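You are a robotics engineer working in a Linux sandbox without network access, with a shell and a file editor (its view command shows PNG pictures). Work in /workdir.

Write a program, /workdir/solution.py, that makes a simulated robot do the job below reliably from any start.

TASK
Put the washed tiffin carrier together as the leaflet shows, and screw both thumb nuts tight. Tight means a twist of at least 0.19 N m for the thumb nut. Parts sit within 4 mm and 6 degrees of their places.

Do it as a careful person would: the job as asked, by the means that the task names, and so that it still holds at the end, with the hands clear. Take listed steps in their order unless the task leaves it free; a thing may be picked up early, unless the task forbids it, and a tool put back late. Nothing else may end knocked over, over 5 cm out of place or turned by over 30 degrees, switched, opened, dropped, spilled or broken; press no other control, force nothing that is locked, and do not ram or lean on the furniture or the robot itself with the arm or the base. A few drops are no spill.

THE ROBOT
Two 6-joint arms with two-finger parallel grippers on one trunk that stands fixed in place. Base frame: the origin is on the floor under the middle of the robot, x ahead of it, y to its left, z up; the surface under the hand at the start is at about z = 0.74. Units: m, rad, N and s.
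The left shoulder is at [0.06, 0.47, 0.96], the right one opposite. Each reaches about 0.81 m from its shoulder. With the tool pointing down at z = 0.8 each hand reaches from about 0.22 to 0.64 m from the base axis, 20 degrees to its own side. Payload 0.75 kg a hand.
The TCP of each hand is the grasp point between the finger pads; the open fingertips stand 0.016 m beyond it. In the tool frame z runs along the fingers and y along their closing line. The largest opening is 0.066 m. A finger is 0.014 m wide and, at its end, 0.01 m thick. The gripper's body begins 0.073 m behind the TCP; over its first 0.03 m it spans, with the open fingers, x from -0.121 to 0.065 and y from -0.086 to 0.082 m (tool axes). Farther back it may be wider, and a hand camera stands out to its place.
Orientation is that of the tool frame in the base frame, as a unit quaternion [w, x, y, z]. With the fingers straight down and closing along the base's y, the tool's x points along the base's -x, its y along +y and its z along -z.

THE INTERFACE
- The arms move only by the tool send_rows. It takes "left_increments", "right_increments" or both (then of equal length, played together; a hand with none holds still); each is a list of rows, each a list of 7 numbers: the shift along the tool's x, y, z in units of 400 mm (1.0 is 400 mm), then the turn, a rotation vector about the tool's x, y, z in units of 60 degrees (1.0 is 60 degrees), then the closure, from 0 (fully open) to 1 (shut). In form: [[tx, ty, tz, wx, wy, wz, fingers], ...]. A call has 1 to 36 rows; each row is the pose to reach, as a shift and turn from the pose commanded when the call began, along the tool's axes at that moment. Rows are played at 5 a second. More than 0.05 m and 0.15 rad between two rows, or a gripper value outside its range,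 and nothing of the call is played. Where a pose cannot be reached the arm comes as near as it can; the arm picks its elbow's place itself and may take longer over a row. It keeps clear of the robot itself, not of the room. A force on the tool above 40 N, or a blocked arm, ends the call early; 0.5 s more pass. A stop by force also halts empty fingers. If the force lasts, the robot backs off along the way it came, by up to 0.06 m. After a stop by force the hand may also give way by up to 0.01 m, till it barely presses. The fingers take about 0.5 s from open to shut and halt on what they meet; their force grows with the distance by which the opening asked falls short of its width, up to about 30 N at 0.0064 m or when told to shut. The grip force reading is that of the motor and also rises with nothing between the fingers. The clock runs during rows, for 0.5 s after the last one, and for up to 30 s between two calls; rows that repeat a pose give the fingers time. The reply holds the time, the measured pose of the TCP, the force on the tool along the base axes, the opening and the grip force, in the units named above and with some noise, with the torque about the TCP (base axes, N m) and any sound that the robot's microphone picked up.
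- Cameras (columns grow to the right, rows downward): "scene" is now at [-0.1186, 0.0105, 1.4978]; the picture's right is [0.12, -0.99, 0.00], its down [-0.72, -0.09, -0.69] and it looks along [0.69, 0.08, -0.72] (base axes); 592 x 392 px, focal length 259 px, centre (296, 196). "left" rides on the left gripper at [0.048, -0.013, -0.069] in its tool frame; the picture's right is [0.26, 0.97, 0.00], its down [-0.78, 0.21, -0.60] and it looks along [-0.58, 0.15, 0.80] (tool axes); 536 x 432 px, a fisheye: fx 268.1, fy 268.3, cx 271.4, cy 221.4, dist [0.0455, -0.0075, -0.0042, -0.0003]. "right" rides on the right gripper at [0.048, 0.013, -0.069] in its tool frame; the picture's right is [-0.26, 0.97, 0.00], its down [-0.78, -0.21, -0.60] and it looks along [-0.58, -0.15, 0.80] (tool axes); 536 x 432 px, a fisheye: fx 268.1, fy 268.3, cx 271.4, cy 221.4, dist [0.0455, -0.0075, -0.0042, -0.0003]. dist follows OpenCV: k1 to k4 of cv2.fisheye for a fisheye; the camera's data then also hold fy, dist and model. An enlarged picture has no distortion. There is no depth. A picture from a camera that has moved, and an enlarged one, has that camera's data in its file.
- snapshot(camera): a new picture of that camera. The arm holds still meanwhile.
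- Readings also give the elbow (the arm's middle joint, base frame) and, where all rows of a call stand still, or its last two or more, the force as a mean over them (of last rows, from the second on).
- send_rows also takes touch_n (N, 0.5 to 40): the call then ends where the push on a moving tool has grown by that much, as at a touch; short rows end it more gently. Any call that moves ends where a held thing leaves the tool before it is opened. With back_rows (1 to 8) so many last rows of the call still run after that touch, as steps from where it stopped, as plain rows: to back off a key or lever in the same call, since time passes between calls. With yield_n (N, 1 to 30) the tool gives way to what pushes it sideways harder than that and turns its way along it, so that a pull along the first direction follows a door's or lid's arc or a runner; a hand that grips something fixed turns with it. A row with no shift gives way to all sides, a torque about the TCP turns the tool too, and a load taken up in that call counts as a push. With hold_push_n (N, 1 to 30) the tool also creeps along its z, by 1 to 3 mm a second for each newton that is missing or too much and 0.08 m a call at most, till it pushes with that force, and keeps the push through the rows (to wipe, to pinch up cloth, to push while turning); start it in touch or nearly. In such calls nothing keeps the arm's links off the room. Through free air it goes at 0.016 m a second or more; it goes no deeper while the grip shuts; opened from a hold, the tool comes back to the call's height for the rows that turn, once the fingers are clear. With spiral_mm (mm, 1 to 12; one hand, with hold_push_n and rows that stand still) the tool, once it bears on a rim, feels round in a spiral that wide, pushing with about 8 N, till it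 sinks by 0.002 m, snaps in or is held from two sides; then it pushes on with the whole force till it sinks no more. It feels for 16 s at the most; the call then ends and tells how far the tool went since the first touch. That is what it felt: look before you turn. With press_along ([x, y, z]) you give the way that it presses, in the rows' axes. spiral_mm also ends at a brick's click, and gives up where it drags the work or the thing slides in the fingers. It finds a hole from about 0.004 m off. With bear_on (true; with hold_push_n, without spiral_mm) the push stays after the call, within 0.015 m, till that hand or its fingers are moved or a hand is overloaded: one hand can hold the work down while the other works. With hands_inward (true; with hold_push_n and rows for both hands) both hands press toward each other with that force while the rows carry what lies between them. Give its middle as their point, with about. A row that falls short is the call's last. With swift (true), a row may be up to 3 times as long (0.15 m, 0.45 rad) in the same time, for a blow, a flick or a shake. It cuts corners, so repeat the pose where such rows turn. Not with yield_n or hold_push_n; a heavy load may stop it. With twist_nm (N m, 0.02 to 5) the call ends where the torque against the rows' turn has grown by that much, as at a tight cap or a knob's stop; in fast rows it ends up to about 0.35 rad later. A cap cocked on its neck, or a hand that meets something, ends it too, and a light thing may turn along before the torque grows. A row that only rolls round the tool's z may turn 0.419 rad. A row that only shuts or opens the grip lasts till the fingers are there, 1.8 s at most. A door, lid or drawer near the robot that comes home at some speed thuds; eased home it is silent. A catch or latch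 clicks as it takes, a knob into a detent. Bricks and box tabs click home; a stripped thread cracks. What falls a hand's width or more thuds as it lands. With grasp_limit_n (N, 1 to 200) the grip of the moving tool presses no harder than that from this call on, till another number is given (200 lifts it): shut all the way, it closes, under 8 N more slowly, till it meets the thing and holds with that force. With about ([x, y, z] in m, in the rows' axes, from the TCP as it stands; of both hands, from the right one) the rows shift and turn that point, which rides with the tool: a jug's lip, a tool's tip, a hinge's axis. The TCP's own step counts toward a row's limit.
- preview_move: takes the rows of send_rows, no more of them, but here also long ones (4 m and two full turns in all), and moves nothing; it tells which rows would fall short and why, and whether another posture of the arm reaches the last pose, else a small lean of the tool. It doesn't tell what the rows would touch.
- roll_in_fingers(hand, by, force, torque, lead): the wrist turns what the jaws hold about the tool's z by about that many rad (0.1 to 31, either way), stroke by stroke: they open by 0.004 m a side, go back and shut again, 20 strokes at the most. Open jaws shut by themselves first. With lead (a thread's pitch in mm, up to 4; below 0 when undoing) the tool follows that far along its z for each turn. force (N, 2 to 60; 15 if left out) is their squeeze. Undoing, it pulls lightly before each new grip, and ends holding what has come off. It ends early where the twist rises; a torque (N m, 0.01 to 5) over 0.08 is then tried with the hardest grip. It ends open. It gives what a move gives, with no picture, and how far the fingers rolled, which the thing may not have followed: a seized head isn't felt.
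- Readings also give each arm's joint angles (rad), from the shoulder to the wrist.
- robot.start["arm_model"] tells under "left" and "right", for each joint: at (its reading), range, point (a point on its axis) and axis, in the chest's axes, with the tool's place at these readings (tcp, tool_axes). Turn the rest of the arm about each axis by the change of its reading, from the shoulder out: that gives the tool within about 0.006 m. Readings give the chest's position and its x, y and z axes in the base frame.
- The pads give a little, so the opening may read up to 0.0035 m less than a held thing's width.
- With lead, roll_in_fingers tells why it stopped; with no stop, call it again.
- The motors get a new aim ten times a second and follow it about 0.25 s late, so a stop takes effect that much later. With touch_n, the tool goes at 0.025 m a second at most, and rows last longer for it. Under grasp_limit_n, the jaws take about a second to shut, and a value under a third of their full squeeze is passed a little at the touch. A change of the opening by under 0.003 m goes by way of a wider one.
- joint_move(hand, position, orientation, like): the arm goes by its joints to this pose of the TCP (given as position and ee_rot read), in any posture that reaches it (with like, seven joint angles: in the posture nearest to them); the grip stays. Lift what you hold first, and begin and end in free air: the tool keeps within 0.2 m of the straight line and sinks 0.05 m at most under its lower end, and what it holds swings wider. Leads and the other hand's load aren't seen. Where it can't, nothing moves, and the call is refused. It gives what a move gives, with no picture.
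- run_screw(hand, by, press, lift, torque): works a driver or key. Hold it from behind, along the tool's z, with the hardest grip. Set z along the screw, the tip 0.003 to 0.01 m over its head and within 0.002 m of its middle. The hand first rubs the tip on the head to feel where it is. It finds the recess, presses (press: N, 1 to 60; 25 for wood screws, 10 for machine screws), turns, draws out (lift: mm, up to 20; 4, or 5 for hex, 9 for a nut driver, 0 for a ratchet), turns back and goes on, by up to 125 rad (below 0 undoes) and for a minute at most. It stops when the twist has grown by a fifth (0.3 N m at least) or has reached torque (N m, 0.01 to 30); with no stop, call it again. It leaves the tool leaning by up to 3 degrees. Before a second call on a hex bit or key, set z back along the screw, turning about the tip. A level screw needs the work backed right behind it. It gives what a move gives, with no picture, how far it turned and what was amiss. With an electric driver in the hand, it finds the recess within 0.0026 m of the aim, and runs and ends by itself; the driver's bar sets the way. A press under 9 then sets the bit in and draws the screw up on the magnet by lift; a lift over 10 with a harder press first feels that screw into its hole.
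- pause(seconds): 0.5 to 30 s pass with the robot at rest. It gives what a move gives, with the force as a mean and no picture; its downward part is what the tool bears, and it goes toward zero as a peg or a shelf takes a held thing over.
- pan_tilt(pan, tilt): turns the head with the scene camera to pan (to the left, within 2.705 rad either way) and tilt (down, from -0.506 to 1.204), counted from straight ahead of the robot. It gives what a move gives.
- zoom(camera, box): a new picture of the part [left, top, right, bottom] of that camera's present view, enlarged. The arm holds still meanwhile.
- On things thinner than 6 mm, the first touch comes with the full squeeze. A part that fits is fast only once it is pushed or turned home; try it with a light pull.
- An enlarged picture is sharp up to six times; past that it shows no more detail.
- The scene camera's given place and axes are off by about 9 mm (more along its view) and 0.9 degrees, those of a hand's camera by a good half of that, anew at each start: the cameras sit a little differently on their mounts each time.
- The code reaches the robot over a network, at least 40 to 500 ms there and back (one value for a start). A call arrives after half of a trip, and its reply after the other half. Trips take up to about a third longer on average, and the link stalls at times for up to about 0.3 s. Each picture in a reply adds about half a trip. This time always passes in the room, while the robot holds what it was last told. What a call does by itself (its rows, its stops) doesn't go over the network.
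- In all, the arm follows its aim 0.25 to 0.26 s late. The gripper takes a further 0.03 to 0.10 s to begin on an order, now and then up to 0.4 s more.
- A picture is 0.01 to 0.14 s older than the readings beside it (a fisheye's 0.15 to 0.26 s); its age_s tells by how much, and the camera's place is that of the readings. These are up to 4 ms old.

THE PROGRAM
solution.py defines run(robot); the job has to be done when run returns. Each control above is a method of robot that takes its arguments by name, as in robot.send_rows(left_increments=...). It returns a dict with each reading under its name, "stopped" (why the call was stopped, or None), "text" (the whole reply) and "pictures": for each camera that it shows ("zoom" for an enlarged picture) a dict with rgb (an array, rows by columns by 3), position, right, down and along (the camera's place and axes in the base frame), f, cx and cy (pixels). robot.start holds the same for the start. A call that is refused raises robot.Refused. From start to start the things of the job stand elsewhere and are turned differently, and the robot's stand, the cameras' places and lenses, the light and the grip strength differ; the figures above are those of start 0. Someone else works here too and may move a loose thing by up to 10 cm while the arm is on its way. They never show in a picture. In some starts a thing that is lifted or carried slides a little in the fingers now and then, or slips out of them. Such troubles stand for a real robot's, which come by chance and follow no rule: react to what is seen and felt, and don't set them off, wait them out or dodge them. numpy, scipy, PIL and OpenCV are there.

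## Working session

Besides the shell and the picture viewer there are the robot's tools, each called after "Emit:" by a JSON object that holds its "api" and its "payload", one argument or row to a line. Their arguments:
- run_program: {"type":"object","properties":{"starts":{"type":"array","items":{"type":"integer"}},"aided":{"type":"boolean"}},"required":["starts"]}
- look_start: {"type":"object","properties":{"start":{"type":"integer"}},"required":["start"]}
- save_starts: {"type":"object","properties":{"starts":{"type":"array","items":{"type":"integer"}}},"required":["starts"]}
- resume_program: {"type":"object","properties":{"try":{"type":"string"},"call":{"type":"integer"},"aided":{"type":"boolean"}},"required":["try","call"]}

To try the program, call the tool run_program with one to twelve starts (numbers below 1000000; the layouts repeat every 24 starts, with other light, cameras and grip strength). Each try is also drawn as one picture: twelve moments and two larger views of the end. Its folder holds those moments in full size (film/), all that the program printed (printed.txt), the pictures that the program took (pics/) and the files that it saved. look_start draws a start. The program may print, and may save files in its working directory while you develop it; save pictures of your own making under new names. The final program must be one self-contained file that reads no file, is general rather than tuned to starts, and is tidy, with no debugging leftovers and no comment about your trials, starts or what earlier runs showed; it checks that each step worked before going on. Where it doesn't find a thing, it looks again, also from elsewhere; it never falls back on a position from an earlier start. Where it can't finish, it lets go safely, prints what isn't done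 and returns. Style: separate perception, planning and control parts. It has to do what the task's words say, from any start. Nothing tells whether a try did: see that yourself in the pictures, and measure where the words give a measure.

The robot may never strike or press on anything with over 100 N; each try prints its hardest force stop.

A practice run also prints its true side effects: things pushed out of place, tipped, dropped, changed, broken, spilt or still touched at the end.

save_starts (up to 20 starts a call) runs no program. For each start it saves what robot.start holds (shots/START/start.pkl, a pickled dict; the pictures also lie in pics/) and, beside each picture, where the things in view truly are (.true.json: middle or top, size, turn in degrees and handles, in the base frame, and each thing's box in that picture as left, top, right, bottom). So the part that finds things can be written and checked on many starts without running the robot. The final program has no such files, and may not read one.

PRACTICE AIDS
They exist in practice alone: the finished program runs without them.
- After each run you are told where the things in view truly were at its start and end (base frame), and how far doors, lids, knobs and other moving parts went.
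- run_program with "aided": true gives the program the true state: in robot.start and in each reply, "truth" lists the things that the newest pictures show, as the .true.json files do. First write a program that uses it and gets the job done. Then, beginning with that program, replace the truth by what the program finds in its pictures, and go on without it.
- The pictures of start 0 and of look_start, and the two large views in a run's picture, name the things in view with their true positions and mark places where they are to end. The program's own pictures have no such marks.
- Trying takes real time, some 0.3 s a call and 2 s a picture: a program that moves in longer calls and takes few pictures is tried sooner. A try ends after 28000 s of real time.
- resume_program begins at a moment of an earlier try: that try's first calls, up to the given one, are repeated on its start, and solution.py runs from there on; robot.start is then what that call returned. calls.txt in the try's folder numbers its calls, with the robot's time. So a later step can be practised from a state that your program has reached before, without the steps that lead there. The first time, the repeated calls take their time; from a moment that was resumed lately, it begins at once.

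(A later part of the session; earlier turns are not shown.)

```bash
cd /workdir; cat dev/p7_eyes.py; cat dev/p6_scene.py
```

```text
from p5_arm import *  #DEV
from p6_scene import *  #DEV

# ======================================================================================
# Perception 4: taking pictures, and keeping the scene and the arms' true places up to date.
# ======================================================================================

import devtools as DEV  #DEV
GOOD_FIT = 0.58         # the least support of a part that is there


class Eyes:
    def __init__(self, link, scene, arms):
        self.link, self.scene, self.arms = link, scene, arms
        self.whole = None

    def _with_arms(self, view, *left_out):
        view.screens = view.screens + [node for arm in self.arms if arm not in left_out for node in arm.solids()]
        return view

    def _snapshot(self, name, camera=None):
        return View(self.link.call("snapshot", camera=name)["pictures"][name], camera, name)

    def face_table(self, pan):
        self.link.call("pan_tilt", pan=pan, tilt=0.85)
        self.whole = self._snapshot("scene")

    def _zoom(self, camera, box):
        return self.link.call("zoom", camera=camera, box=[float(edge) for edge in box])["pictures"]["zoom"]

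    def close_up(self, things, wide=None):
        """An enlarged picture of the things, from the head or from the hand that took the wide picture."""
        wide = wide or self.whole
        pixels = wide.project(np.concatenate([apply(thing.pose, thing.shape.skin) for thing in things]))
        half = wide.size / 2 * np.clip(((np.ptp(pixels, axis=0) * 1.1 + 14) / wide.size).max(), 1 / 6 if wide is self.whole else 1 / 3, 1)
        middle = np.clip((pixels.min(0) + pixels.max(0)) / 2, half, wide.size - half)
        view = View(self._zoom(wide.name, np.r_[middle - half, middle + half]), wide.camera)
        view.screens = wide.screens
        return self._with_arms(view) if wide is self.whole else view

    def overview(self):
        """Two enlarged pictures side by side, which together show the table."""
        width, height = self.whole.size / 3
        bottom = np.clip(self.whole.project(apply(self.scene.trunk.pose, (TRUNK_FRONT, 0, TRUNK_TOP)))[1] + 4, height, 3 * height)
        boxes = [np.array([left, bottom - height, left + width, bottom]) for left in (0.5 * width, 1.5 * width)]
        tiles = [self._zoom("scene", box) for box in boxes]
        gains = [self.whole.rgb[top:low, left:right].mean((0, 1)) / tile["rgb"].mean((0, 1))
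                 for tile, (left, top, right, low) in zip(tiles, np.round(boxes).astype(int))]
        joined = np.hstack([tile["rgb"] * gain for tile, gain in zip(tiles, gains)])
        return self._with_arms(View(dict(tiles[0], rgb=joined), self.whole.camera))

    def find_furniture(self, overview):
        """Finds the board, sets the scene camera level by it and by the parts on it, and finds the leaflet."""
        scene, board, leaflet = self.scene, self.scene.board, self.scene.leaflet
        large = [*scene.tins, scene.lid, scene.frame]
        board.pose = rough_board(self.whole)
        place_trunk(self.whole, scene.trunk)
        best_step([self.whole], [board], board, grid(*[span(0.03, 0.005)] * 2, 0, 0, 0, span(12 * DEG, DEG)), 2, [scene.trunk])
        self.level_camera(overview, [], (12, 8, 5, 3, 2))
        self.search(overview, large, scene.work_area())
        self.level_camera(overview, [part for part in large if part.pose is not None and scene.board_margin(part.pose[:3, 3]) > 0.02],
                          (8, 5, 3, 2))
        spots = spots_between((0.6, -0.5), (1.0, 0.5), 0.1) + EZ * TABLE_TOP
        stances = about_z(span(12 * DEG, 3 * DEG))
        leaflet.pose = shifted(*sweep(self.whole, leaflet.shape, stances, spots, 0.1, 2)[0][1:])
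        adjust([self.whole], [leaflet], {leaflet: spread((0.05, 0.05, MM), (0.003, 0.003, 0.1))}, reaches=(5, 3, 2))
        return min(support([overview], board, scene.solids())[0], support([self.whole], leaflet, [])[0])

    def level_camera(self, view, parts, reaches):
        """Moves the scene camera till the board, and these parts on it, lie flat at the board's height."""
        things, trunk = [self.scene.board, *parts], self.scene.trunk
        beliefs = {thing: spread((0.05, 0.05, 1e-4), (1e-4, 1e-4, 0.1)) for thing in things}
        flat = {thing: upright(*thing.pose[:2, 3], TABLE_TOP + BOARD_SIZE[2], yaw_of(thing.pose)) for thing in things}
        fringe = Rider(view.camera, inverse(view.camera.pose) @ shifted(trunk.pose, EX * 5 * MM), trunk.shape)
        adjust([view], things, {**beliefs, view.camera: spread(0.009, DEG)}, [fringe], reaches, {**flat, view.camera: view.given})
        place_trunk(self.whole, trunk)

    def search(self, view, parts, area):
        """Looks for the parts in one picture, and checks each likely place in a close-up."""
        scene, wide = self.scene, view if view.name else None
        for part in parts:
            part.pose = None
        for screen in scene.solids() + view.screens:
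            view.blank(screen, SLACK)
        for kind in dict.fromkeys(part.kind for part in parts):
            wanted, found = [part for part in parts if part.kind is kind], Part(kind)
            for found.pose in likely_places(scene, view, kind, area, scene.solids(), len(wanted) + 3):
                if not wanted or scene.overlaps(found):
                    continue
                near = self.close_up([found], wide)
                fit = settle(scene, [near], found, scene.solids())
                print(f'  {kind.name} sweep 0.00 fit {fit:.2f}', found.pose[:3, 3].round(3), round(tilt_of(found.pose) / DEG))  #DEV
                DEV.show(near, [found], scene.solids(), 'found')  #DEV
                if fit > GOOD_FIT:
                    found.colour = wall_colour(near, found, scene.solids()) if kind is TIN else None
                    part = min(wanted, key=lambda part: hue_gap(part, found))
                    part.pose, part.colour = found.pose, found.colour
                    wanted.remove(part)
                    view.blank(part, SLACK)

    def hand_view(self, arm):
        """A picture from the hand, with its camera placed as the arm believes."""
        view = self._snapshot(arm.name, Node(arm.pose @ arm.mount))
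        own_hand = hand_shape(round(arm.opening / MM), arm.side, camera=False)
        view.screens.append(Rider(view.camera, inverse(arm.mount), own_hand))
        return self._with_arms(view, arm)

    def examine(self, arm, part):
        """Places a part as the hand before it sees it, seeking round about if need be; tells whether it was found."""
        spot = part.pose[:2, 3]
        found = self.observe([arm], [part])[0] > GOOD_FIT
        if part.kind is NUT:
            near = self.close_up([part], self.hand_view(arm))
            fit = settle(self.scene, [near], part, self.scene.solids(part))
            DEV.log('nut', '%.2f' % fit, part.pose[:3, 3].round(3), part.pose[:3, 2].round(2)); DEV.truth('nut', near=part.pose); DEV.show(near, [part], [], 'nut')  #DEV
            found = fit > GOOD_FIT
        if not found:
            self.search(self.hand_view(arm), [part], (spot - 0.13, spot + 0.13))
        return part.pose is not None

    def find_stack(self, overview):
        """Follows the frame, with the parts that sit in it, to where it now stands, and notes those that have gone."""
        scene = self.scene
        top = [part for part in [*scene.tins, scene.handle] if part.seated][-1]
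        stack, known = [scene.frame] + [part for part in scene.parts if part.seated], scene.frame.pose
        for reach in (0.01, 0.13):
            spot = known[:3, 3]
            stances = nudged(pose(EZ * top.seat[2, 3], scene.frame.pose[:3, :3]), grid(0, 0, 0, 0, 0, span(6 * reach, 6 * DEG)))
            spots = spots_between(spot[:2] - reach, spot[:2] + reach, 0.1) + EZ * spot[2]
            for _, stance, spot in sweep(overview, top.shape, stances, spots, min(0.1, 2 * reach), SLACK)[:1]:
                scene.frame.pose = pose(spot, stance[:3, :3])
            scene.follow_frame()
            near, ties = self.close_up(stack), {part: Rider(scene.frame, part.seat, part.shape) for part in stack[1:]}
            adjust([near], stack, {scene.frame: scene.resting_belief(scene.frame), **{part: seat_play(part) for part in ties}},
                   scene.solids(), (12, 6, 3, 2), ties)
            fit = support([near], top, scene.solids())[0]
            DEV.show(near, stack, [], 'stack'); DEV.log('stack at', scene.frame.pose[:3, 3].round(3), '%.2f' % fit)  #DEV
            if fit > GOOD_FIT:
                for nut in scene.nuts:
                    if nut.seated and in_sight(near, nut, scene.solids()) and support([near], nut, scene.solids())[0] < 0.45:
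                        nut.lose()
                return scene.follow_frame()
            scene.frame.pose = known
        scene.follow_frame()
        for part in scene.sequence()[scene.sequence().index(top):]:
            part.lose()
        raise Trouble(f"the frame was not found with its {top.name} on it")

    def find_on_frame(self, part):
        """Looks whether the part has come to rest on the frame, in its seat or where it was last seen."""
        scene = self.scene
        starts = [scene.frame.pose @ part.seat] + [part.pose] * (part.pose is not None)
        near = self.close_up([Node(start, part.shape) for start in starts])
        best_fit([near], part, starts, lambda part: part.belief(4 * MM, 5 * DEG), scene.solids(part), (12, 6, 3, 2))
        DEV.show(near, [part], scene.solids(part), 'onframe'); DEV.log('on frame', part.name, support([near], part, scene.solids(part)), scene.off_seat(part))  #DEV
        if support([near], part, scene.solids(part))[0] > GOOD_FIT + 0.1:
            part.seated = scene.sits_right(part)
        else:
            part.lose()

    def find_mount(self, arm):
        """Finds where the hand's camera sits, from how it sees the fingers."""
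        view = self._snapshot(arm.name, Node(arm.given_mount))
        fingers = Node(pose(), finger_edges(round(arm.opening / MM, 1)))
        best_step([view], [fingers], view.camera, grid(span(0.012, 0.002), span(0.012, 0.002), span(0.015, 0.003), 0, 0, 0), 3)
        adjust([view], [fingers], {view.camera: spread(0.005, 0.5 * DEG)}, reaches=(6, 3, 2), before={view.camera: arm.given_mount})
        arm.mount = view.camera.pose
        DEV.show(view, [fingers], [], 'mount')  #DEV
        DEV.log('mount', arm.name, DEV.fmt(difference(arm.mount, arm.given_mount)), support([view], fingers, [])[0])  #DEV
        return support([view], fingers, [])[0]

    def observe(self, arms, focus=(), head=False):
        """Fits the hands' cameras and the parts in focus to new pictures, and teaches the arms where they are.

        The parts in focus are left placed just as the first hand sees them. Returns how well each of them fits.
        """
        DEV.dump('observe', arms=arms, focus=focus, head=head)  #DEV
        scene, carried = self.scene, [arm.held for arm in self.arms if arm.held]
        views = [self.hand_view(arm) for arm in arms]
        views += [self.close_up(focus[:1], view) for view in views[1:]] + ([self.close_up(focus)] if head else [])
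        standing = [scene.board] + scene.solids(scene.trunk, *carried)
        before = {node: node.pose for node in standing + carried + [view.camera for view in views]}
        beliefs = {node: spread(mm(2, 2, 1), np.array([0.4, 0.4, 1]) * DEG) for node in standing}
        beliefs.update({part: scene.resting_belief(part, 5 * MM) for part in [scene.frame, *focus] if part in standing})
        for part in scene.parts:
            if part.seated:
                before[part], beliefs[part] = Rider(scene.frame, part.seat, part.shape), seat_play(part)
        for arm, view in zip(arms, views):
            to_camera = lever(view.eye - arm.pose[:3, 3])
            covariance = to_camera @ (2 * arm.error.covariance(arm.joints)) @ to_camera.T
            load = [Rider(view.camera, inverse(arm.mount) @ arm.in_hand, arm.held.shape)] if arm.held else []
            likeliest_step([view], standing, view.camera, covariance, [scene.trunk, *load])
            beliefs[view.camera] = np.linalg.inv(covariance)
            for rider in load:
                before[arm.held], arm.held.pose = rider, rider.pose
        beliefs.update({part: part.belief(3 * MM, 4 * DEG) for part in carried})
        adjust(views, standing + carried, beliefs, [scene.trunk], (6, 3), before)
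        for part in carried:
            refit(views, part, beliefs[part], scene.solids(part))
        covariances = adjust(views, standing + carried, beliefs, [scene.trunk], (3, 2)[not carried:], before)
        fits = [support(views, part, scene.solids(part))[0] for part in focus]
        for view in views: DEV.show(view, standing + carried, [scene.trunk], 'obs')  #DEV
        for arm, view in zip(arms, views):
            seen = [support([view], node, scene.solids(node)) for node in standing]
            borne_out = sum(fit * count for fit, count in seen)
            tool = view.camera.pose @ inverse(arm.mount)
            DEV.log('obs', arm.name, 'surprise', DEV.fmt(difference(tool, arm.pose)), 'fit %.2f of %d' % (borne_out / (1 + sum(c for _, c in seen)), sum(c for _, c in seen)), np.round(fits, 2))  #DEV
            if borne_out > 0.45 * sum(count for _, count in seen) + 20:
                to_tool = lever(tool[:3, 3] - view.eye)
                noise = to_tool @ covariances[view.camera] @ to_tool.T + np.linalg.inv(spread(0.5 * MM, 0.15 * DEG))
                arm.error.learn(arm.joints, difference(tool, arm.reading), noise)
        as_seen = arms[0].pose @ arms[0].mount @ inverse(views[0].camera.pose) if not carried else pose()
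        seen = [part for part, fit in zip(focus, fits) if fit > GOOD_FIT]
        seen += [scene.frame] * any(part.seated for part in seen)
        for node in sorted(standing, key=lambda node: isinstance(before[node], Rider)):
            expected = before[node]
            node.pose = as_seen @ node.pose if node in seen else expected.pose if isinstance(expected, Rider) else expected
        for arm in self.arms:
            arm.hold(arm.held)
        return fits
from p3_parts import *  #DEV
from contextlib import contextmanager
from itertools import permutations

# ======================================================================================
# Perception 3: what lies where. The scene camera, set level by the board, gives the frame
# in which everything is placed.
# ======================================================================================

STRAY = 0.11        # how far from the board, or from where it was put, a part is first sought


class Part(Node):
    """One part of the carrier; its pose is None until it has been found."""

    def __init__(self, kind):
        super().__init__(None, kind.shape)
        self.kind, self.name, self.colour = kind, kind.name, None
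        self.seat, self.seated = None, False        # its place in the frame's axes, and whether it is there
< truncated lines 240-242 >
        """Forgets where the part is."""
        self.pose, self.seated, self.held_out = None, False, []

    def belief(self, shift, turn):
        """As spread; a round part keeps its turn about its own axis, which no picture shows."""
        spin = np.r_[0, 0, 0, self.pose[:3, 2]] * self.kind.round / (0.1 * DEG)
        return spread(shift, turn) + np.outer(spin, spin)


class Scene:
    def __init__(self):
        self.trunk = Node(pose(), trunk_shape())
        self.board, self.leaflet = Node(None, board_shape()), Node(None, leaflet_shape())
        self.frame, self.lid, self.handle = Part(FRAME), Part(LID), Part(HANDLE)
        self.tins, self.nuts = [Part(TIN) for _ in range(3)], [Part(NUT) for _ in range(2)]
        self.parts = [*self.tins, self.lid, self.frame, self.handle, *self.nuts]
        self.side_margin = STRAY        # how far beside the board parts are sought

    def solids(self, *left_out):
        return [node for node in (self.trunk, self.leaflet, *self.parts) if node.pose is not None and node not in left_out]

    def board_margin(self, points):
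        """How far inside the board's rim the points lie."""
        return (BOARD_SIZE[:2] / 2 - np.abs(apply(inverse(self.board.pose), points)[..., :2])).min(-1)

    def table_margin(self, points):
        """How far inside that part of the table the points lie which is sure to be there, going by the board."""
        return (BOARD_SIZE[:2] / 2 + (0, 0.2) - np.abs(apply(inverse(self.board.pose), points)[..., :2])).min(-1)

    def level(self, points, margin=0.0):
        """The height of the board or the table under the points."""
        return TABLE_TOP + BOARD_SIZE[2] * (self.board_margin(points) > -margin)

    def headroom(self, points):
        """How far the points stay above the board and the table."""
        return (points[..., 2] - self.level(points, 2 * MM)).min(-1)

    def set_order(self, tins):
        """Gives each part its seat, with the tins in this order from the bottom up."""
        self.tins = tins
        for layer, part in enumerate([*tins, self.lid]):
            part.seat = pose(EZ * (BASE_TOP + layer * TIN_PITCH))
        self.handle.seat = shifted(self.lid.seat, EZ * 10 * MM)

    def sequence(self):
        return [*self.tins, self.lid, self.handle, *self.nuts]

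    @contextmanager
    def foreseen(self, station, part):
        """For a while sets the scene as it will be at the part's turn, with the frame at the station."""
        present, sequence = {other: other.pose for other in self.parts}, self.sequence()
        self.frame.pose = station
        for earlier in sequence[:sequence.index(part)]:
            if earlier.kind is not NUT:
                earlier.pose = station @ earlier.seat
        try:
            yield
        finally:
            for other, place in present.items():
                other.pose = place

    def work_area(self):
        reach = BOARD_SIZE[:2] / 2 + (STRAY, self.side_margin)
        return np.maximum(self.board.pose[:2, 3] - reach, (TRUNK_FRONT, -1)), self.board.pose[:2, 3] + reach

    def follow_frame(self):
        """Puts the seated parts where the frame now stands."""
        for part in self.parts:
            if part.seated:
                part.pose = self.frame.pose @ part.seat

    def on_rim(self, part):
        """Whether the part may be propped on the board's rim."""
        margins = self.board_margin(apply(part.pose, part.shape.skin))
        return margins.min() < 4 * MM and margins.max() > -4 * MM and self.board_margin(part.pose[:3, 3]) < 0.015

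    def resting_belief(self, part, shift=0.02):
        rise, tilt = (5 * MM, 0.5 * BOARD_SIZE[2] / part.shape.radius) if self.on_rim(part) else (1 * MM, 0)
        return part.belief((shift, shift, rise), np.array([1, 1, 20]) * DEG + tilt)

    def off_seat(self, part):
        """How far the part is from its seat, in the frame's axes, apart from turns that leave it the same."""
        off = inverse(self.frame.pose @ part.seat) @ part.pose
        return off[:3, 3], max(tilt_of(off), 0 if part.kind.round else abs(wrap(yaw_of(off), np.pi)))

    def over_frame(self, place):
        if self.frame.pose is None:
            return False
        x, y, z = apply(inverse(self.frame.pose), place[:3, 3])
        return np.hypot(x, y) < ROD_X + 0.01 and z > BASE_TOP / 2

    def sits_right(self, part):
        shift, turn = self.off_seat(part)
        return norm(shift) < 3.5 * MM and turn < (12 if part.kind is NUT else 4) * DEG

    def overlaps(self, part):
        """Whether the part, as placed, would run through something else."""
        middle = apply(part.pose, part.shape.skin.mean(0))
        return any(clearance(part, other) < -3 * MM or
                   (isinstance(other, Part) and norm((other.pose[:3, 3] - middle)[:2]) < 0.6 * other.shape.radius
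                    and other.kind in (TIN, LID, NUT))
                   for other in self.solids(part))


def seat_play(part):
    """How firmly a seated part keeps its place in the frame."""
    return spread(mm(0.4, 0.4, 2) if part.kind is NUT else 1.2 * MM, np.array([1.5, 1.5, 1]) * DEG)


def clearance(a, b):
    """The gap between two things, or some lower bound of it if they are far apart."""
    far = norm(a.pose[:3, 3] - b.pose[:3, 3]) - a.shape.radius - b.shape.radius
    return far if far > 0.03 else a.shape.distance(apply(inverse(a.pose) @ b.pose, b.shape.skin))


SLACK = 2       # pixels by which an edge may be off in a coarse search


def spots_between(low, high, step):
    counts = np.ceil((np.array(high) - low) / step).astype(int)
    x, y = (low[k] + (np.arange(counts[k]) + 0.5) / counts[k] * (high[k] - low[k]) for k in (0, 1))
    return grid(x, y, 0, 0, 0, 0)[:, :3]


def sweep(view, shape, stances, spots, cell, slack):
    """Slides the shape's outline round each spot in each stance; returns (score, stance, spot), the best first."""
    found, middle = [], shape.skin.mean(0)
    for spot in spots:
        if not view.busy(spot, 0.55 * cell + shape.radius, slack):
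            continue
        offsets = grid(*[span(0.55 * cell, slack / view.scale(spot))] * 2, 0, 0, 0, 0)[:, :3]
        centre = spot + EZ * middle[2]
        shifts = view.project(centre + offsets) - view.project(centre)
        for stance in stances:
            thing = Node(shifted(stance, spot), shape)
            outline = Outline(view, thing, (), gap=view.scale(spot) * min(shape.radius / 8, 0.02), margin=-60)
            if len(outline) > 12:
                scores = outline.slid(shifts, slack)
                found.append((scores.max(), stance, spot + offsets[scores.argmax()]))
    return sorted(found, key=lambda entry: -entry[0])


def support(views, thing, screens):
    """The share of the thing's outlines that the pictures bear out, and how much of them there is to see."""
    outlines = [Outline(view, thing, screens) for view in views]
    seen = sum(len(outline) for outline in outlines)
    return sum(outline.support() * len(outline) for outline in outlines) / max(seen, 1), seen


def in_sight(view, thing, screens):
    """Whether most of what the thing would show lies in the picture and is not hidden."""
    return len(Outline(view, thing, screens)) > 0.7 * len(Outline(view, thing, (), margin=-1000))


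def best_fit(views, thing, starts, belief, screens, reaches=(8, 4, 2)):
    """Fits the thing from each of the starts, with the belief that belief(thing) gives; it stays where it fits best."""
    fits = []
    for start in starts:
        thing.pose = start
        adjust(views, [thing], {thing: belief(thing)}, screens, reaches)
        fits.append((support(views, thing, screens)[0], thing.pose))
    thing.pose = max(fits, key=lambda entry: entry[0])[1]


def refit(views, part, belief, screens):
    """Searches round the pose of a part that may have slid or turned, and moves it only if that fits better."""
    starts = [part.pose]
    likeliest_step(views, [part], part, np.linalg.inv(belief), screens)
    starts.append(part.pose)
    if part.kind is TIN:
        part.pose = starts[0]
        best_step(views, [part], part, np.outer(span(8 * DEG, 0.5 * DEG), np.r_[0, 0, 0, part.pose[:3, 2]]), 3, screens)
        starts[0] = part.pose
    best_fit(views, part, starts, lambda _: belief, screens, (6, 2))


def nut_attitudes(scene, view, nut):
    """The poses in which a nut may lie and still show in the same place."""
    middle = EZ * 10 * MM
    stances, pixel = NUT.stances(45 * DEG), view.project(apply(nut.pose, middle))
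    heights = stances[:, 2] @ np.r_[middle, 1] + scene.level(nut.pose[:3, 3])
    if scene.on_rim(nut):
        leans = grid((20 * DEG, 65 * DEG), 0, np.arange(8) * 45 * DEG, 0, 0, 0)[:, :3]
        stances = np.r_[stances, pose(rotation=rot(leans * EZ) @ rot(leans * EX))]
        heights = np.r_[heights, np.full(len(leans), TABLE_TOP + 18 * MM)]
    return [pose(view.on_level(pixel, height) - stance[:3, :3] @ middle, stance[:3, :3]) for stance, height in zip(stances, heights)]


def plain_attitude(scene, view, place):
    """A nut's pose, stood upright on the board or the table if it nearly is, and otherwise spun so that its x axis is level."""
    axis, middle = place[:3, 2], EZ * NUT_MIDDLE
    if tilt_of(place) > 11 * DEG:
        return pose(place[:3, 3], axes_from(cross(axis, unit(cross(EZ, axis))), axis))
    standing_on = lambda height: view.on_level(view.project(apply(place, middle)), height + NUT_MIDDLE) - middle
    return pose(standing_on(scene.level(standing_on(TABLE_TOP + BOARD_SIZE[2]), 7 * MM)))


def settle(scene, views, part, screens):
    """Fits a part that is known within a centimetre or so; returns how well it fits."""
    scale = min(view.scale(part.pose[:3, 3]) for view in views)
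    if part.kind in (TIN, FRAME):
        adjust(views, [part], {part: spread((0.01, 0.01, 1e-4), 1e-3)}, screens, reaches=(8 * MM * scale, 3 * MM * scale))
        best_step(views, [part], part, grid(span(2 * MM, 2 * MM), span(2 * MM, 2 * MM), 0, 0, 0, span(90 * DEG, DEG)), 2, screens)
    turns = span(9 * DEG, 1.5 * DEG) if part.kind is HANDLE else 0
    best_step(views, [part], part, grid(span(9 * MM, 1.5 * MM), span(9 * MM, 1.5 * MM), 0, 0, 0, turns), 2, screens)
    starts = nut_attitudes(scene, views[0], part) if part.kind is NUT and scale > 1500 else [part.pose]
    best_fit(views, part, starts, scene.resting_belief, screens, (max(5, 2.5 * MM * scale), 3, 2))
    fit, seen = support(views, part, screens)
    if part.kind is NUT:
        part.pose = plain_attitude(scene, views[0], part.pose)
    return fit * min(1.0, seen / (0.6 * support(views, part, ())[1] + 1))


def likely_places(scene, view, kind, area, screens, count):
    """Up to count poses, the best first, in which the picture may show a part of this kind."""
    cell = min(0.1, 0.25 * (view.eye[2] - TABLE_TOP))
    spots = spots_between(*area, cell)
    spots[:, 2] = scene.level(spots)
    stances = kind.stances(12 * DEG if kind is HANDLE else 45 * DEG if kind is NUT else np.pi)
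    found, tried, fits = sweep(view, kind.mark, stances, spots, cell, SLACK), [], []
    for score, stance, spot in found:
        if score < max(0.3, 0.5 * found[0][0]) or len(fits) == count:
            break
        if any(norm(spot - other) < 0.02 and (kind is NUT or abs(tilt - tilt_of(stance)) < 0.1) for other, tilt in tried):
            continue
        tried.append((spot, tilt_of(stance)))
        part = Part(kind)
        part.pose = shifted(stance, view.on_level(view.project(spot), scene.level(spot)))
        if not scene.overlaps(part):
            fits.append((settle(scene, [view], part, screens), part.pose))
    print('   likely', kind.name, [(round(f, 2), round(tilt_of(p) / DEG)) for f, p in fits])  #DEV
    return [place for fit, place in sorted(fits, key=lambda entry: -entry[0]) if fit > 0.4]


def rough_board(view):
    """The board's pose, from where the colour that prevails in front of the robot is densest."""
    step, top = 0.01, TABLE_TOP + BOARD_SIZE[2]
    points = np.stack([*np.mgrid[0.05:0.95:step, -0.7:0.7:step], np.full((90, 140), top)], -1)
    tints = chroma(view.colours(view.project(points)))
    central = tints[(np.abs(points[..., :2] - (0.45, -0.04)) < (0.1, 0.2)).all(-1)]
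    alike = np.abs(tints - np.median(central.real) - 1j * np.median(central.imag)) < 0.1
    density = cv2.blur(alike.astype(np.float32), tuple(int(n) for n in BOARD_SIZE[1::-1] / step))
    return pose(points[density > 0.99 * density.max()].mean(0))


def place_trunk(view, trunk):
    """Fits the robot's trunk to the nearest long edge that runs across the picture."""
    steps = grid(span(0.04, MM), 0, 0, 0, 0, span(2 * DEG, 0.25 * DEG))
    scores = Outline(view, trunk, ()).scores(inverse(view.camera.pose) @ nudged(pose(), steps), 0)
    if scores.max() > 0.35:
        trunk.pose = nudged(pose(), steps[np.argmax(np.minimum(scores, 0.35) - steps[:, 0])])
        adjust([view], [trunk], {trunk: spread((0.01, 1e-4, 1e-4), (1e-4, 1e-4, 0.03))}, reaches=(3, 2))


def wall_colour(view, tin, screens):
    """The colour of the tin's outside."""
    facing = np.arctan2(*(view.eye - tin.pose[:3, 3])[1::-1])
    points = np.array([tin.pose[:3, 3] + 61 * MM * heading(facing + turn) + EZ * height
                       for turn in span(1.1, 0.05) for height in mm(12, 30, 35, 40)])
    return np.median(view.colours(view.project(points[~hidden_by(screens, view.eye, points)])), axis=0)


def chroma(colours):
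    """Colours as complex numbers: the angle is the hue and the length the saturation."""
    return colours @ np.exp(2j * np.pi / 3 * np.arange(3)) / (colours.max(-1) + 5)


def hue_gap(part, other):
    return 0.0 if part.colour is None else abs(np.angle(chroma(part.colour) / chroma(other.colour)))


def stacking_order(view, leaflet, tins):
    """The tins from the bottom up, by which colour is drawn right above which on the leaflet."""
    low_left, low_right, _, high_left = apply(leaflet.pose, LEAFLET_FACE)
    up, across = np.mgrid[0.02:0.98:300j, 0.02:0.98:420j][..., None]
    colours = view.colours(view.project(low_left + up * (high_left - low_left) + across * (low_right - low_left)))
    white_balance = 200 / np.median(colours, axis=(0, 1))
    drawn, real = chroma(colours * white_balance), chroma(np.array([tin.colour for tin in tins]) * white_balance)
    misses = np.abs(np.angle(drawn[..., None] / real))
    vivid = (np.abs(drawn) > 0.17) & (misses.min(-1) < 35 * DEG)
    patches = [cv2.erode((vivid & (misses.argmin(-1) == k)).astype(np.uint8), np.ones((2, 5))) for k in range(len(tins))]
    above = lambda low, high: sum(int((patches[low][:-rise] & patches[high][rise:]).sum()) for rise in range(2, 10))
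    votes = {order: min(above(*pair) for pair in zip(order, order[1:])) for order in permutations(range(len(tins)))}
    best, second = sorted(votes, key=votes.get, reverse=True)[:2]
    print('votes', votes[best], votes[second])  #DEV
    return [tins[k] for k in best] if votes[best] > 2 * votes[second] + 20 else None
```

```bash
cd /workdir; sed -n 445,515p runs/038_start46/log.txt | grep -v picture | cut -c1-170; echo ......; sed -n 918,989p runs/038_start100/log.txt | grep -v picture | cut -c1-170
```

```text
 704.4 #301 ===== nut
 704.4 #301 checkpoint 301 01:04:10 cpu 297 rss 180632 228868 2246608
 704.4 #301    plan nut [(0, 14, 0, 7)] [0.0, 0.22] 51
 704.4 #301    plan nut [(1, 16, 0, 20)] [0.2, 0.47] 117
 704.4 #301    plan nut [(0, 167, 0, 19)] [5.74, 1.12] 669
 704.4 #301    plan nut [(0, 14, 0, 7)] [0.0, 0.22] 51
 724.6 #305 obs left surprise    0.3    1.0    0.3 |  0.19  -0.06   0.14 fit 0.81 of 727 [0.84]
 724.6 #307 nut 0.62 [0.311 0.19  0.75 ] [0. 0. 1.]
 724.6 #307    truth thumb nut [0.301, 0.188, 0.758] -158.0 0 [0.75, 0.767]
 730.1 #308 at grasp   -0.2    0.9   -0.8 |  0.38   0.07  -0.24
 731.3 #309 gripped 0.0247 27.5   -0.3    0.5   -0.7 |  0.22   0.07  -0.07
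 733.7 #312 obs left surprise   -1.1    0.1   -0.7 | -0.03  -0.06   0.11 fit 0.80 of 358 [0.74]
 733.7 #312 in hand 0.0247   -1.4   -0.1   -0.4 |  0.61   0.12  -0.14
 733.7 #312    truth thumb nut [0.302, 0.186, 0.799] -158.0 0 [0.79, 0.808]
 733.7 #312    plan nut [(0, 0, 0, 7)] [0.0, 0.24] 5
 744.6 #313    watch 454 1.73 [-0.22 -0.19  0.11]
 751.5 #318 obs left surprise    0.2   -0.7   -0.0 |  0.16  -0.29   0.10 fit 0.80 of 452 [0.7  0.81]
 751.5 #318 obs right surprise   -0.0    0.3    0.3 | -0.09   0.05   0.05 fit 0.77 of 988 [0.7  0.81]
 751.5 #318 look   -1.7    1.3   22.0 |  0.26   1.49  -0.35 miss 2.1 mouth 6 [0.7  0.81]
 759.7 #323 obs left surprise   -0.0    0.1   -0.0 |  0.05   0.01   0.09 fit 0.78 of 432 [0.7  0.81]
 759.7 #323 obs right surprise    0.1    0.1   -0.1 | -0.03   0.02  -0.09 fit 0.77 of 979 [0.7  0.81]
 759.7 #323 look    0.7    1.1   11.7 | -0.02   0.50  -0.46 miss 1.3 mouth 6 [0.7  0.81]
 767.7 #324 peck   -0.1    1.6    6.2 |  0.21   0.73  -0.18
 785.3 #326 spiral [-0.0009, -0.0035, -0.0047]
 785.3 #330 obs left surprise   -0.3    0.7   -1.1 |  0.04  -0.16   0.08 fit 0.66 of 441 [0.67 0.68]
 785.3 #330 obs right surprise   -0.0    0.2    0.6 | -0.20   0.01  -0.06 fit 0.66 of 987 [0.67 0.68]
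 785.3 #330 look    2.6    8.9    1.6 | -0.06  -0.75  -2.59 miss 9.3 mouth 6 [0.67 0.68]
 794.9 #336 obs left surprise   -1.5   -0.3    1.1 |  0.18  -0.14   0.18 fit 0.75 of 521 [0.32 0.78]
 794.9 #336 obs right surprise    0.2    0.1    0.5 |  0.05   0.08   0.02 fit 0.76 of 1038 [0.32 0.78]
 794.9 #336 look   -0.4    2.6    0.5 | -0.15   0.07  -2.06 miss 2.7 mouth 6 [0.32 0.78]
 794.9 #336 TROUBLE the nut or the frame is not where it should be
 810.7 #341 stack at [0.395 0.021 0.752] 0.84
 810.7 #342 on frame nut (0.42010132770588327, 86) (array([-0.0047283 ,  0.00137584, -0.00027601]), 0.060527508901965885)
 810.7 #342    likely nut [(0.84, 0), (0.74, 45), (0.0, 45), (0.38, 45)]
 810.7 #343   nut sweep 0.00 fit 0.83 [ 0.278 -0.097  0.75 ] 0
 810.7 #344   nut sweep 0.00 fit 0.66 [0.552 0.115 0.755] 45
 823.6 #346 obs right surprise    0.8    0.1    0.8 |  0.14  -0.26  -0.02 fit 0.76 of 692 [0.81]
 823.6 #348 nut 0.76 [ 0.276 -0.098  0.75 ] [0. 0. 1.]
 823.6 #348    truth thumb nut [0.269, -0.099, 0.758] -135.0 0 [0.75, 0.767]
 840.1 #351 obs left surprise    0.1   -0.2    0.5 | -0.03   0.17  -0.10 fit 0.76 of 697 [0.09]
 840.1 #353 nut 0.08 [0.554 0.112 0.755] [ 0.5  -0.5   0.71]
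 840.1 #354    likely nut []
......
1771.2 #660 ===== nut
1771.2 #660 checkpoint 660 01:35:37 cpu 566 rss 141096 233156 3125424
1771.2 #660    plan nut [(1, 46, 0, 17)] [0.06, 0.38] 73
1771.2 #660    plan nut [(0, 198, 0, 12)] [1.47, 1.87] 746
1771.2 #660    plan nut [(1, 46, 0, 17)] [0.06, 0.38] 73
1792.1 #664 obs right surprise    0.2    0.1   -0.3 | -0.07   0.02  -0.02 fit 0.82 of 533 [0.85]
1792.1 #666 nut 0.75 [ 0.329 -0.128  0.75 ] [0. 0. 1.]
1792.1 #666    truth thumb nut [0.328, -0.132, 0.758] -168.0 0 [0.75, 0.767]
1799.0 #667 at grasp    1.7    1.1    1.3 |  0.09  -0.43  -0.25
1800.5 #668 gripped 0.0246 22.0    1.7    1.1    1.3 |  0.09  -0.43  -0.25
1803.1 #671 obs right surprise    0.3    1.4    0.7 | -0.34   0.28   0.02 fit 0.83 of 366 [0.73]
1803.1 #671 in hand 0.0246    0.4   -0.8    0.2 |  3.03  -0.48   0.55
1803.1 #671    truth thumb nut [0.331, -0.13, 0.8] -167.0 1 [0.791, 0.809]
1803.1 #671    plan nut [(1, 0, 0, 17)] [0.0, 0.43] 6
1810.9 #672    watch 490 1.63 [-0.25  0.15  0.11]
1817.6 #677 obs right surprise    0.1    1.0    1.1 | -0.23   0.13   0.02 fit 0.75 of 616 [0.71 0.82]
1817.6 #677 obs left surprise   -0.7   -0.2    0.9 |  0.10   0.15  -0.07 fit 0.78 of 1151 [0.71 0.82]
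1817.6 #677 look   -0.9    1.2   22.7 |  1.28  -3.17   0.02 miss 1.5 mouth 6 [0.71 0.82]
1827.0 #682 obs right surprise   -0.2   -0.1    0.3 | -0.01   0.05   0.02 fit 0.73 of 615 [0.69 0.82]
1827.0 #682 obs left surprise   -0.1   -0.3    0.1 | -0.01   0.14  -0.04 fit 0.78 of 1152 [0.69 0.82]
1827.0 #682 look   -0.6    0.3   13.6 |  0.86  -1.28  -0.23 miss 0.7 mouth 6 [0.69 0.82]
1836.8 #683 peck   -1.6    2.2    6.1 |  0.34  -0.27  -0.15
1851.6 #685 spiral [-0.002, 0.0082, -0.0058]
1851.6 #689 obs right surprise    0.0    0.4    0.1 |  0.05   0.10  -0.05 fit 0.78 of 544 [0.71 0.83]
1851.6 #689 obs left surprise   -0.2   -0.3   -0.1 |  0.03  -0.05   0.05 fit 0.78 of 1130 [0.71 0.83]
1851.6 #689 look   -5.9   10.8    0.9 | -1.56  -5.52   4.06 miss 12.4 mouth 6 [0.71 0.83]
1863.2 #695 obs right surprise   -0.5   -0.0    0.5 |  0.12  -0.03  -0.09 fit 0.69 of 661 [0.32 0.83]
1863.2 #695 obs left surprise   -0.1   -0.1    0.3 |  0.07  -0.02   0.12 fit 0.76 of 1188 [0.32 0.83]
1863.2 #695 look    0.0    0.0   -0.0 |  0.04   0.04   0.02 miss 0.1 mouth 6 [0.32 0.83]
1863.2 #695 TROUBLE the nut or the frame is not where it should be
1880.8 #700 stack at [0.395 0.022 0.752] 0.84
1880.8 #701 on frame nut (0.4848993351420791, 89) (array([ 0.00095101,  0.00556804, -0.00327353]), 0.18756580161050018)
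1880.8 #701    likely nut [(0.57, 45), (0.78, 45), (0.56, 45), (0.56, 90)]
1880.8 #702   nut sweep 0.00 fit 0.72 [0.216 0.487 0.745] 45
1890.2 #704 obs left surprise   -0.3    0.1    0.6 | -0.12  -0.16  -0.03 fit 0.43 of 82 [0.34]
1890.2 #706 nut 0.33 [0.216 0.493 0.746] [ 0.49 -0.51  0.71]
1890.2 #707    likely nut [(0.68, 89), (0.66, 89), (0.64, 89), (0.56, 89)]
1890.2 #708   nut sweep 0.00 fit 0.45 [0.332 0.45  0.753] 89
1890.2 #709   nut sweep 0.00 fit 0.44 [0.303 0.45  0.753] 89
1890.2 #710   nut sweep 0.00 fit 0.41 [0.198 0.547 0.753] 89
1890.2 #711   nut sweep 0.00 fit 0.45 [0.22  0.45  0.753] 91
1903.8 #712 TROUBLE a nut was not found
```

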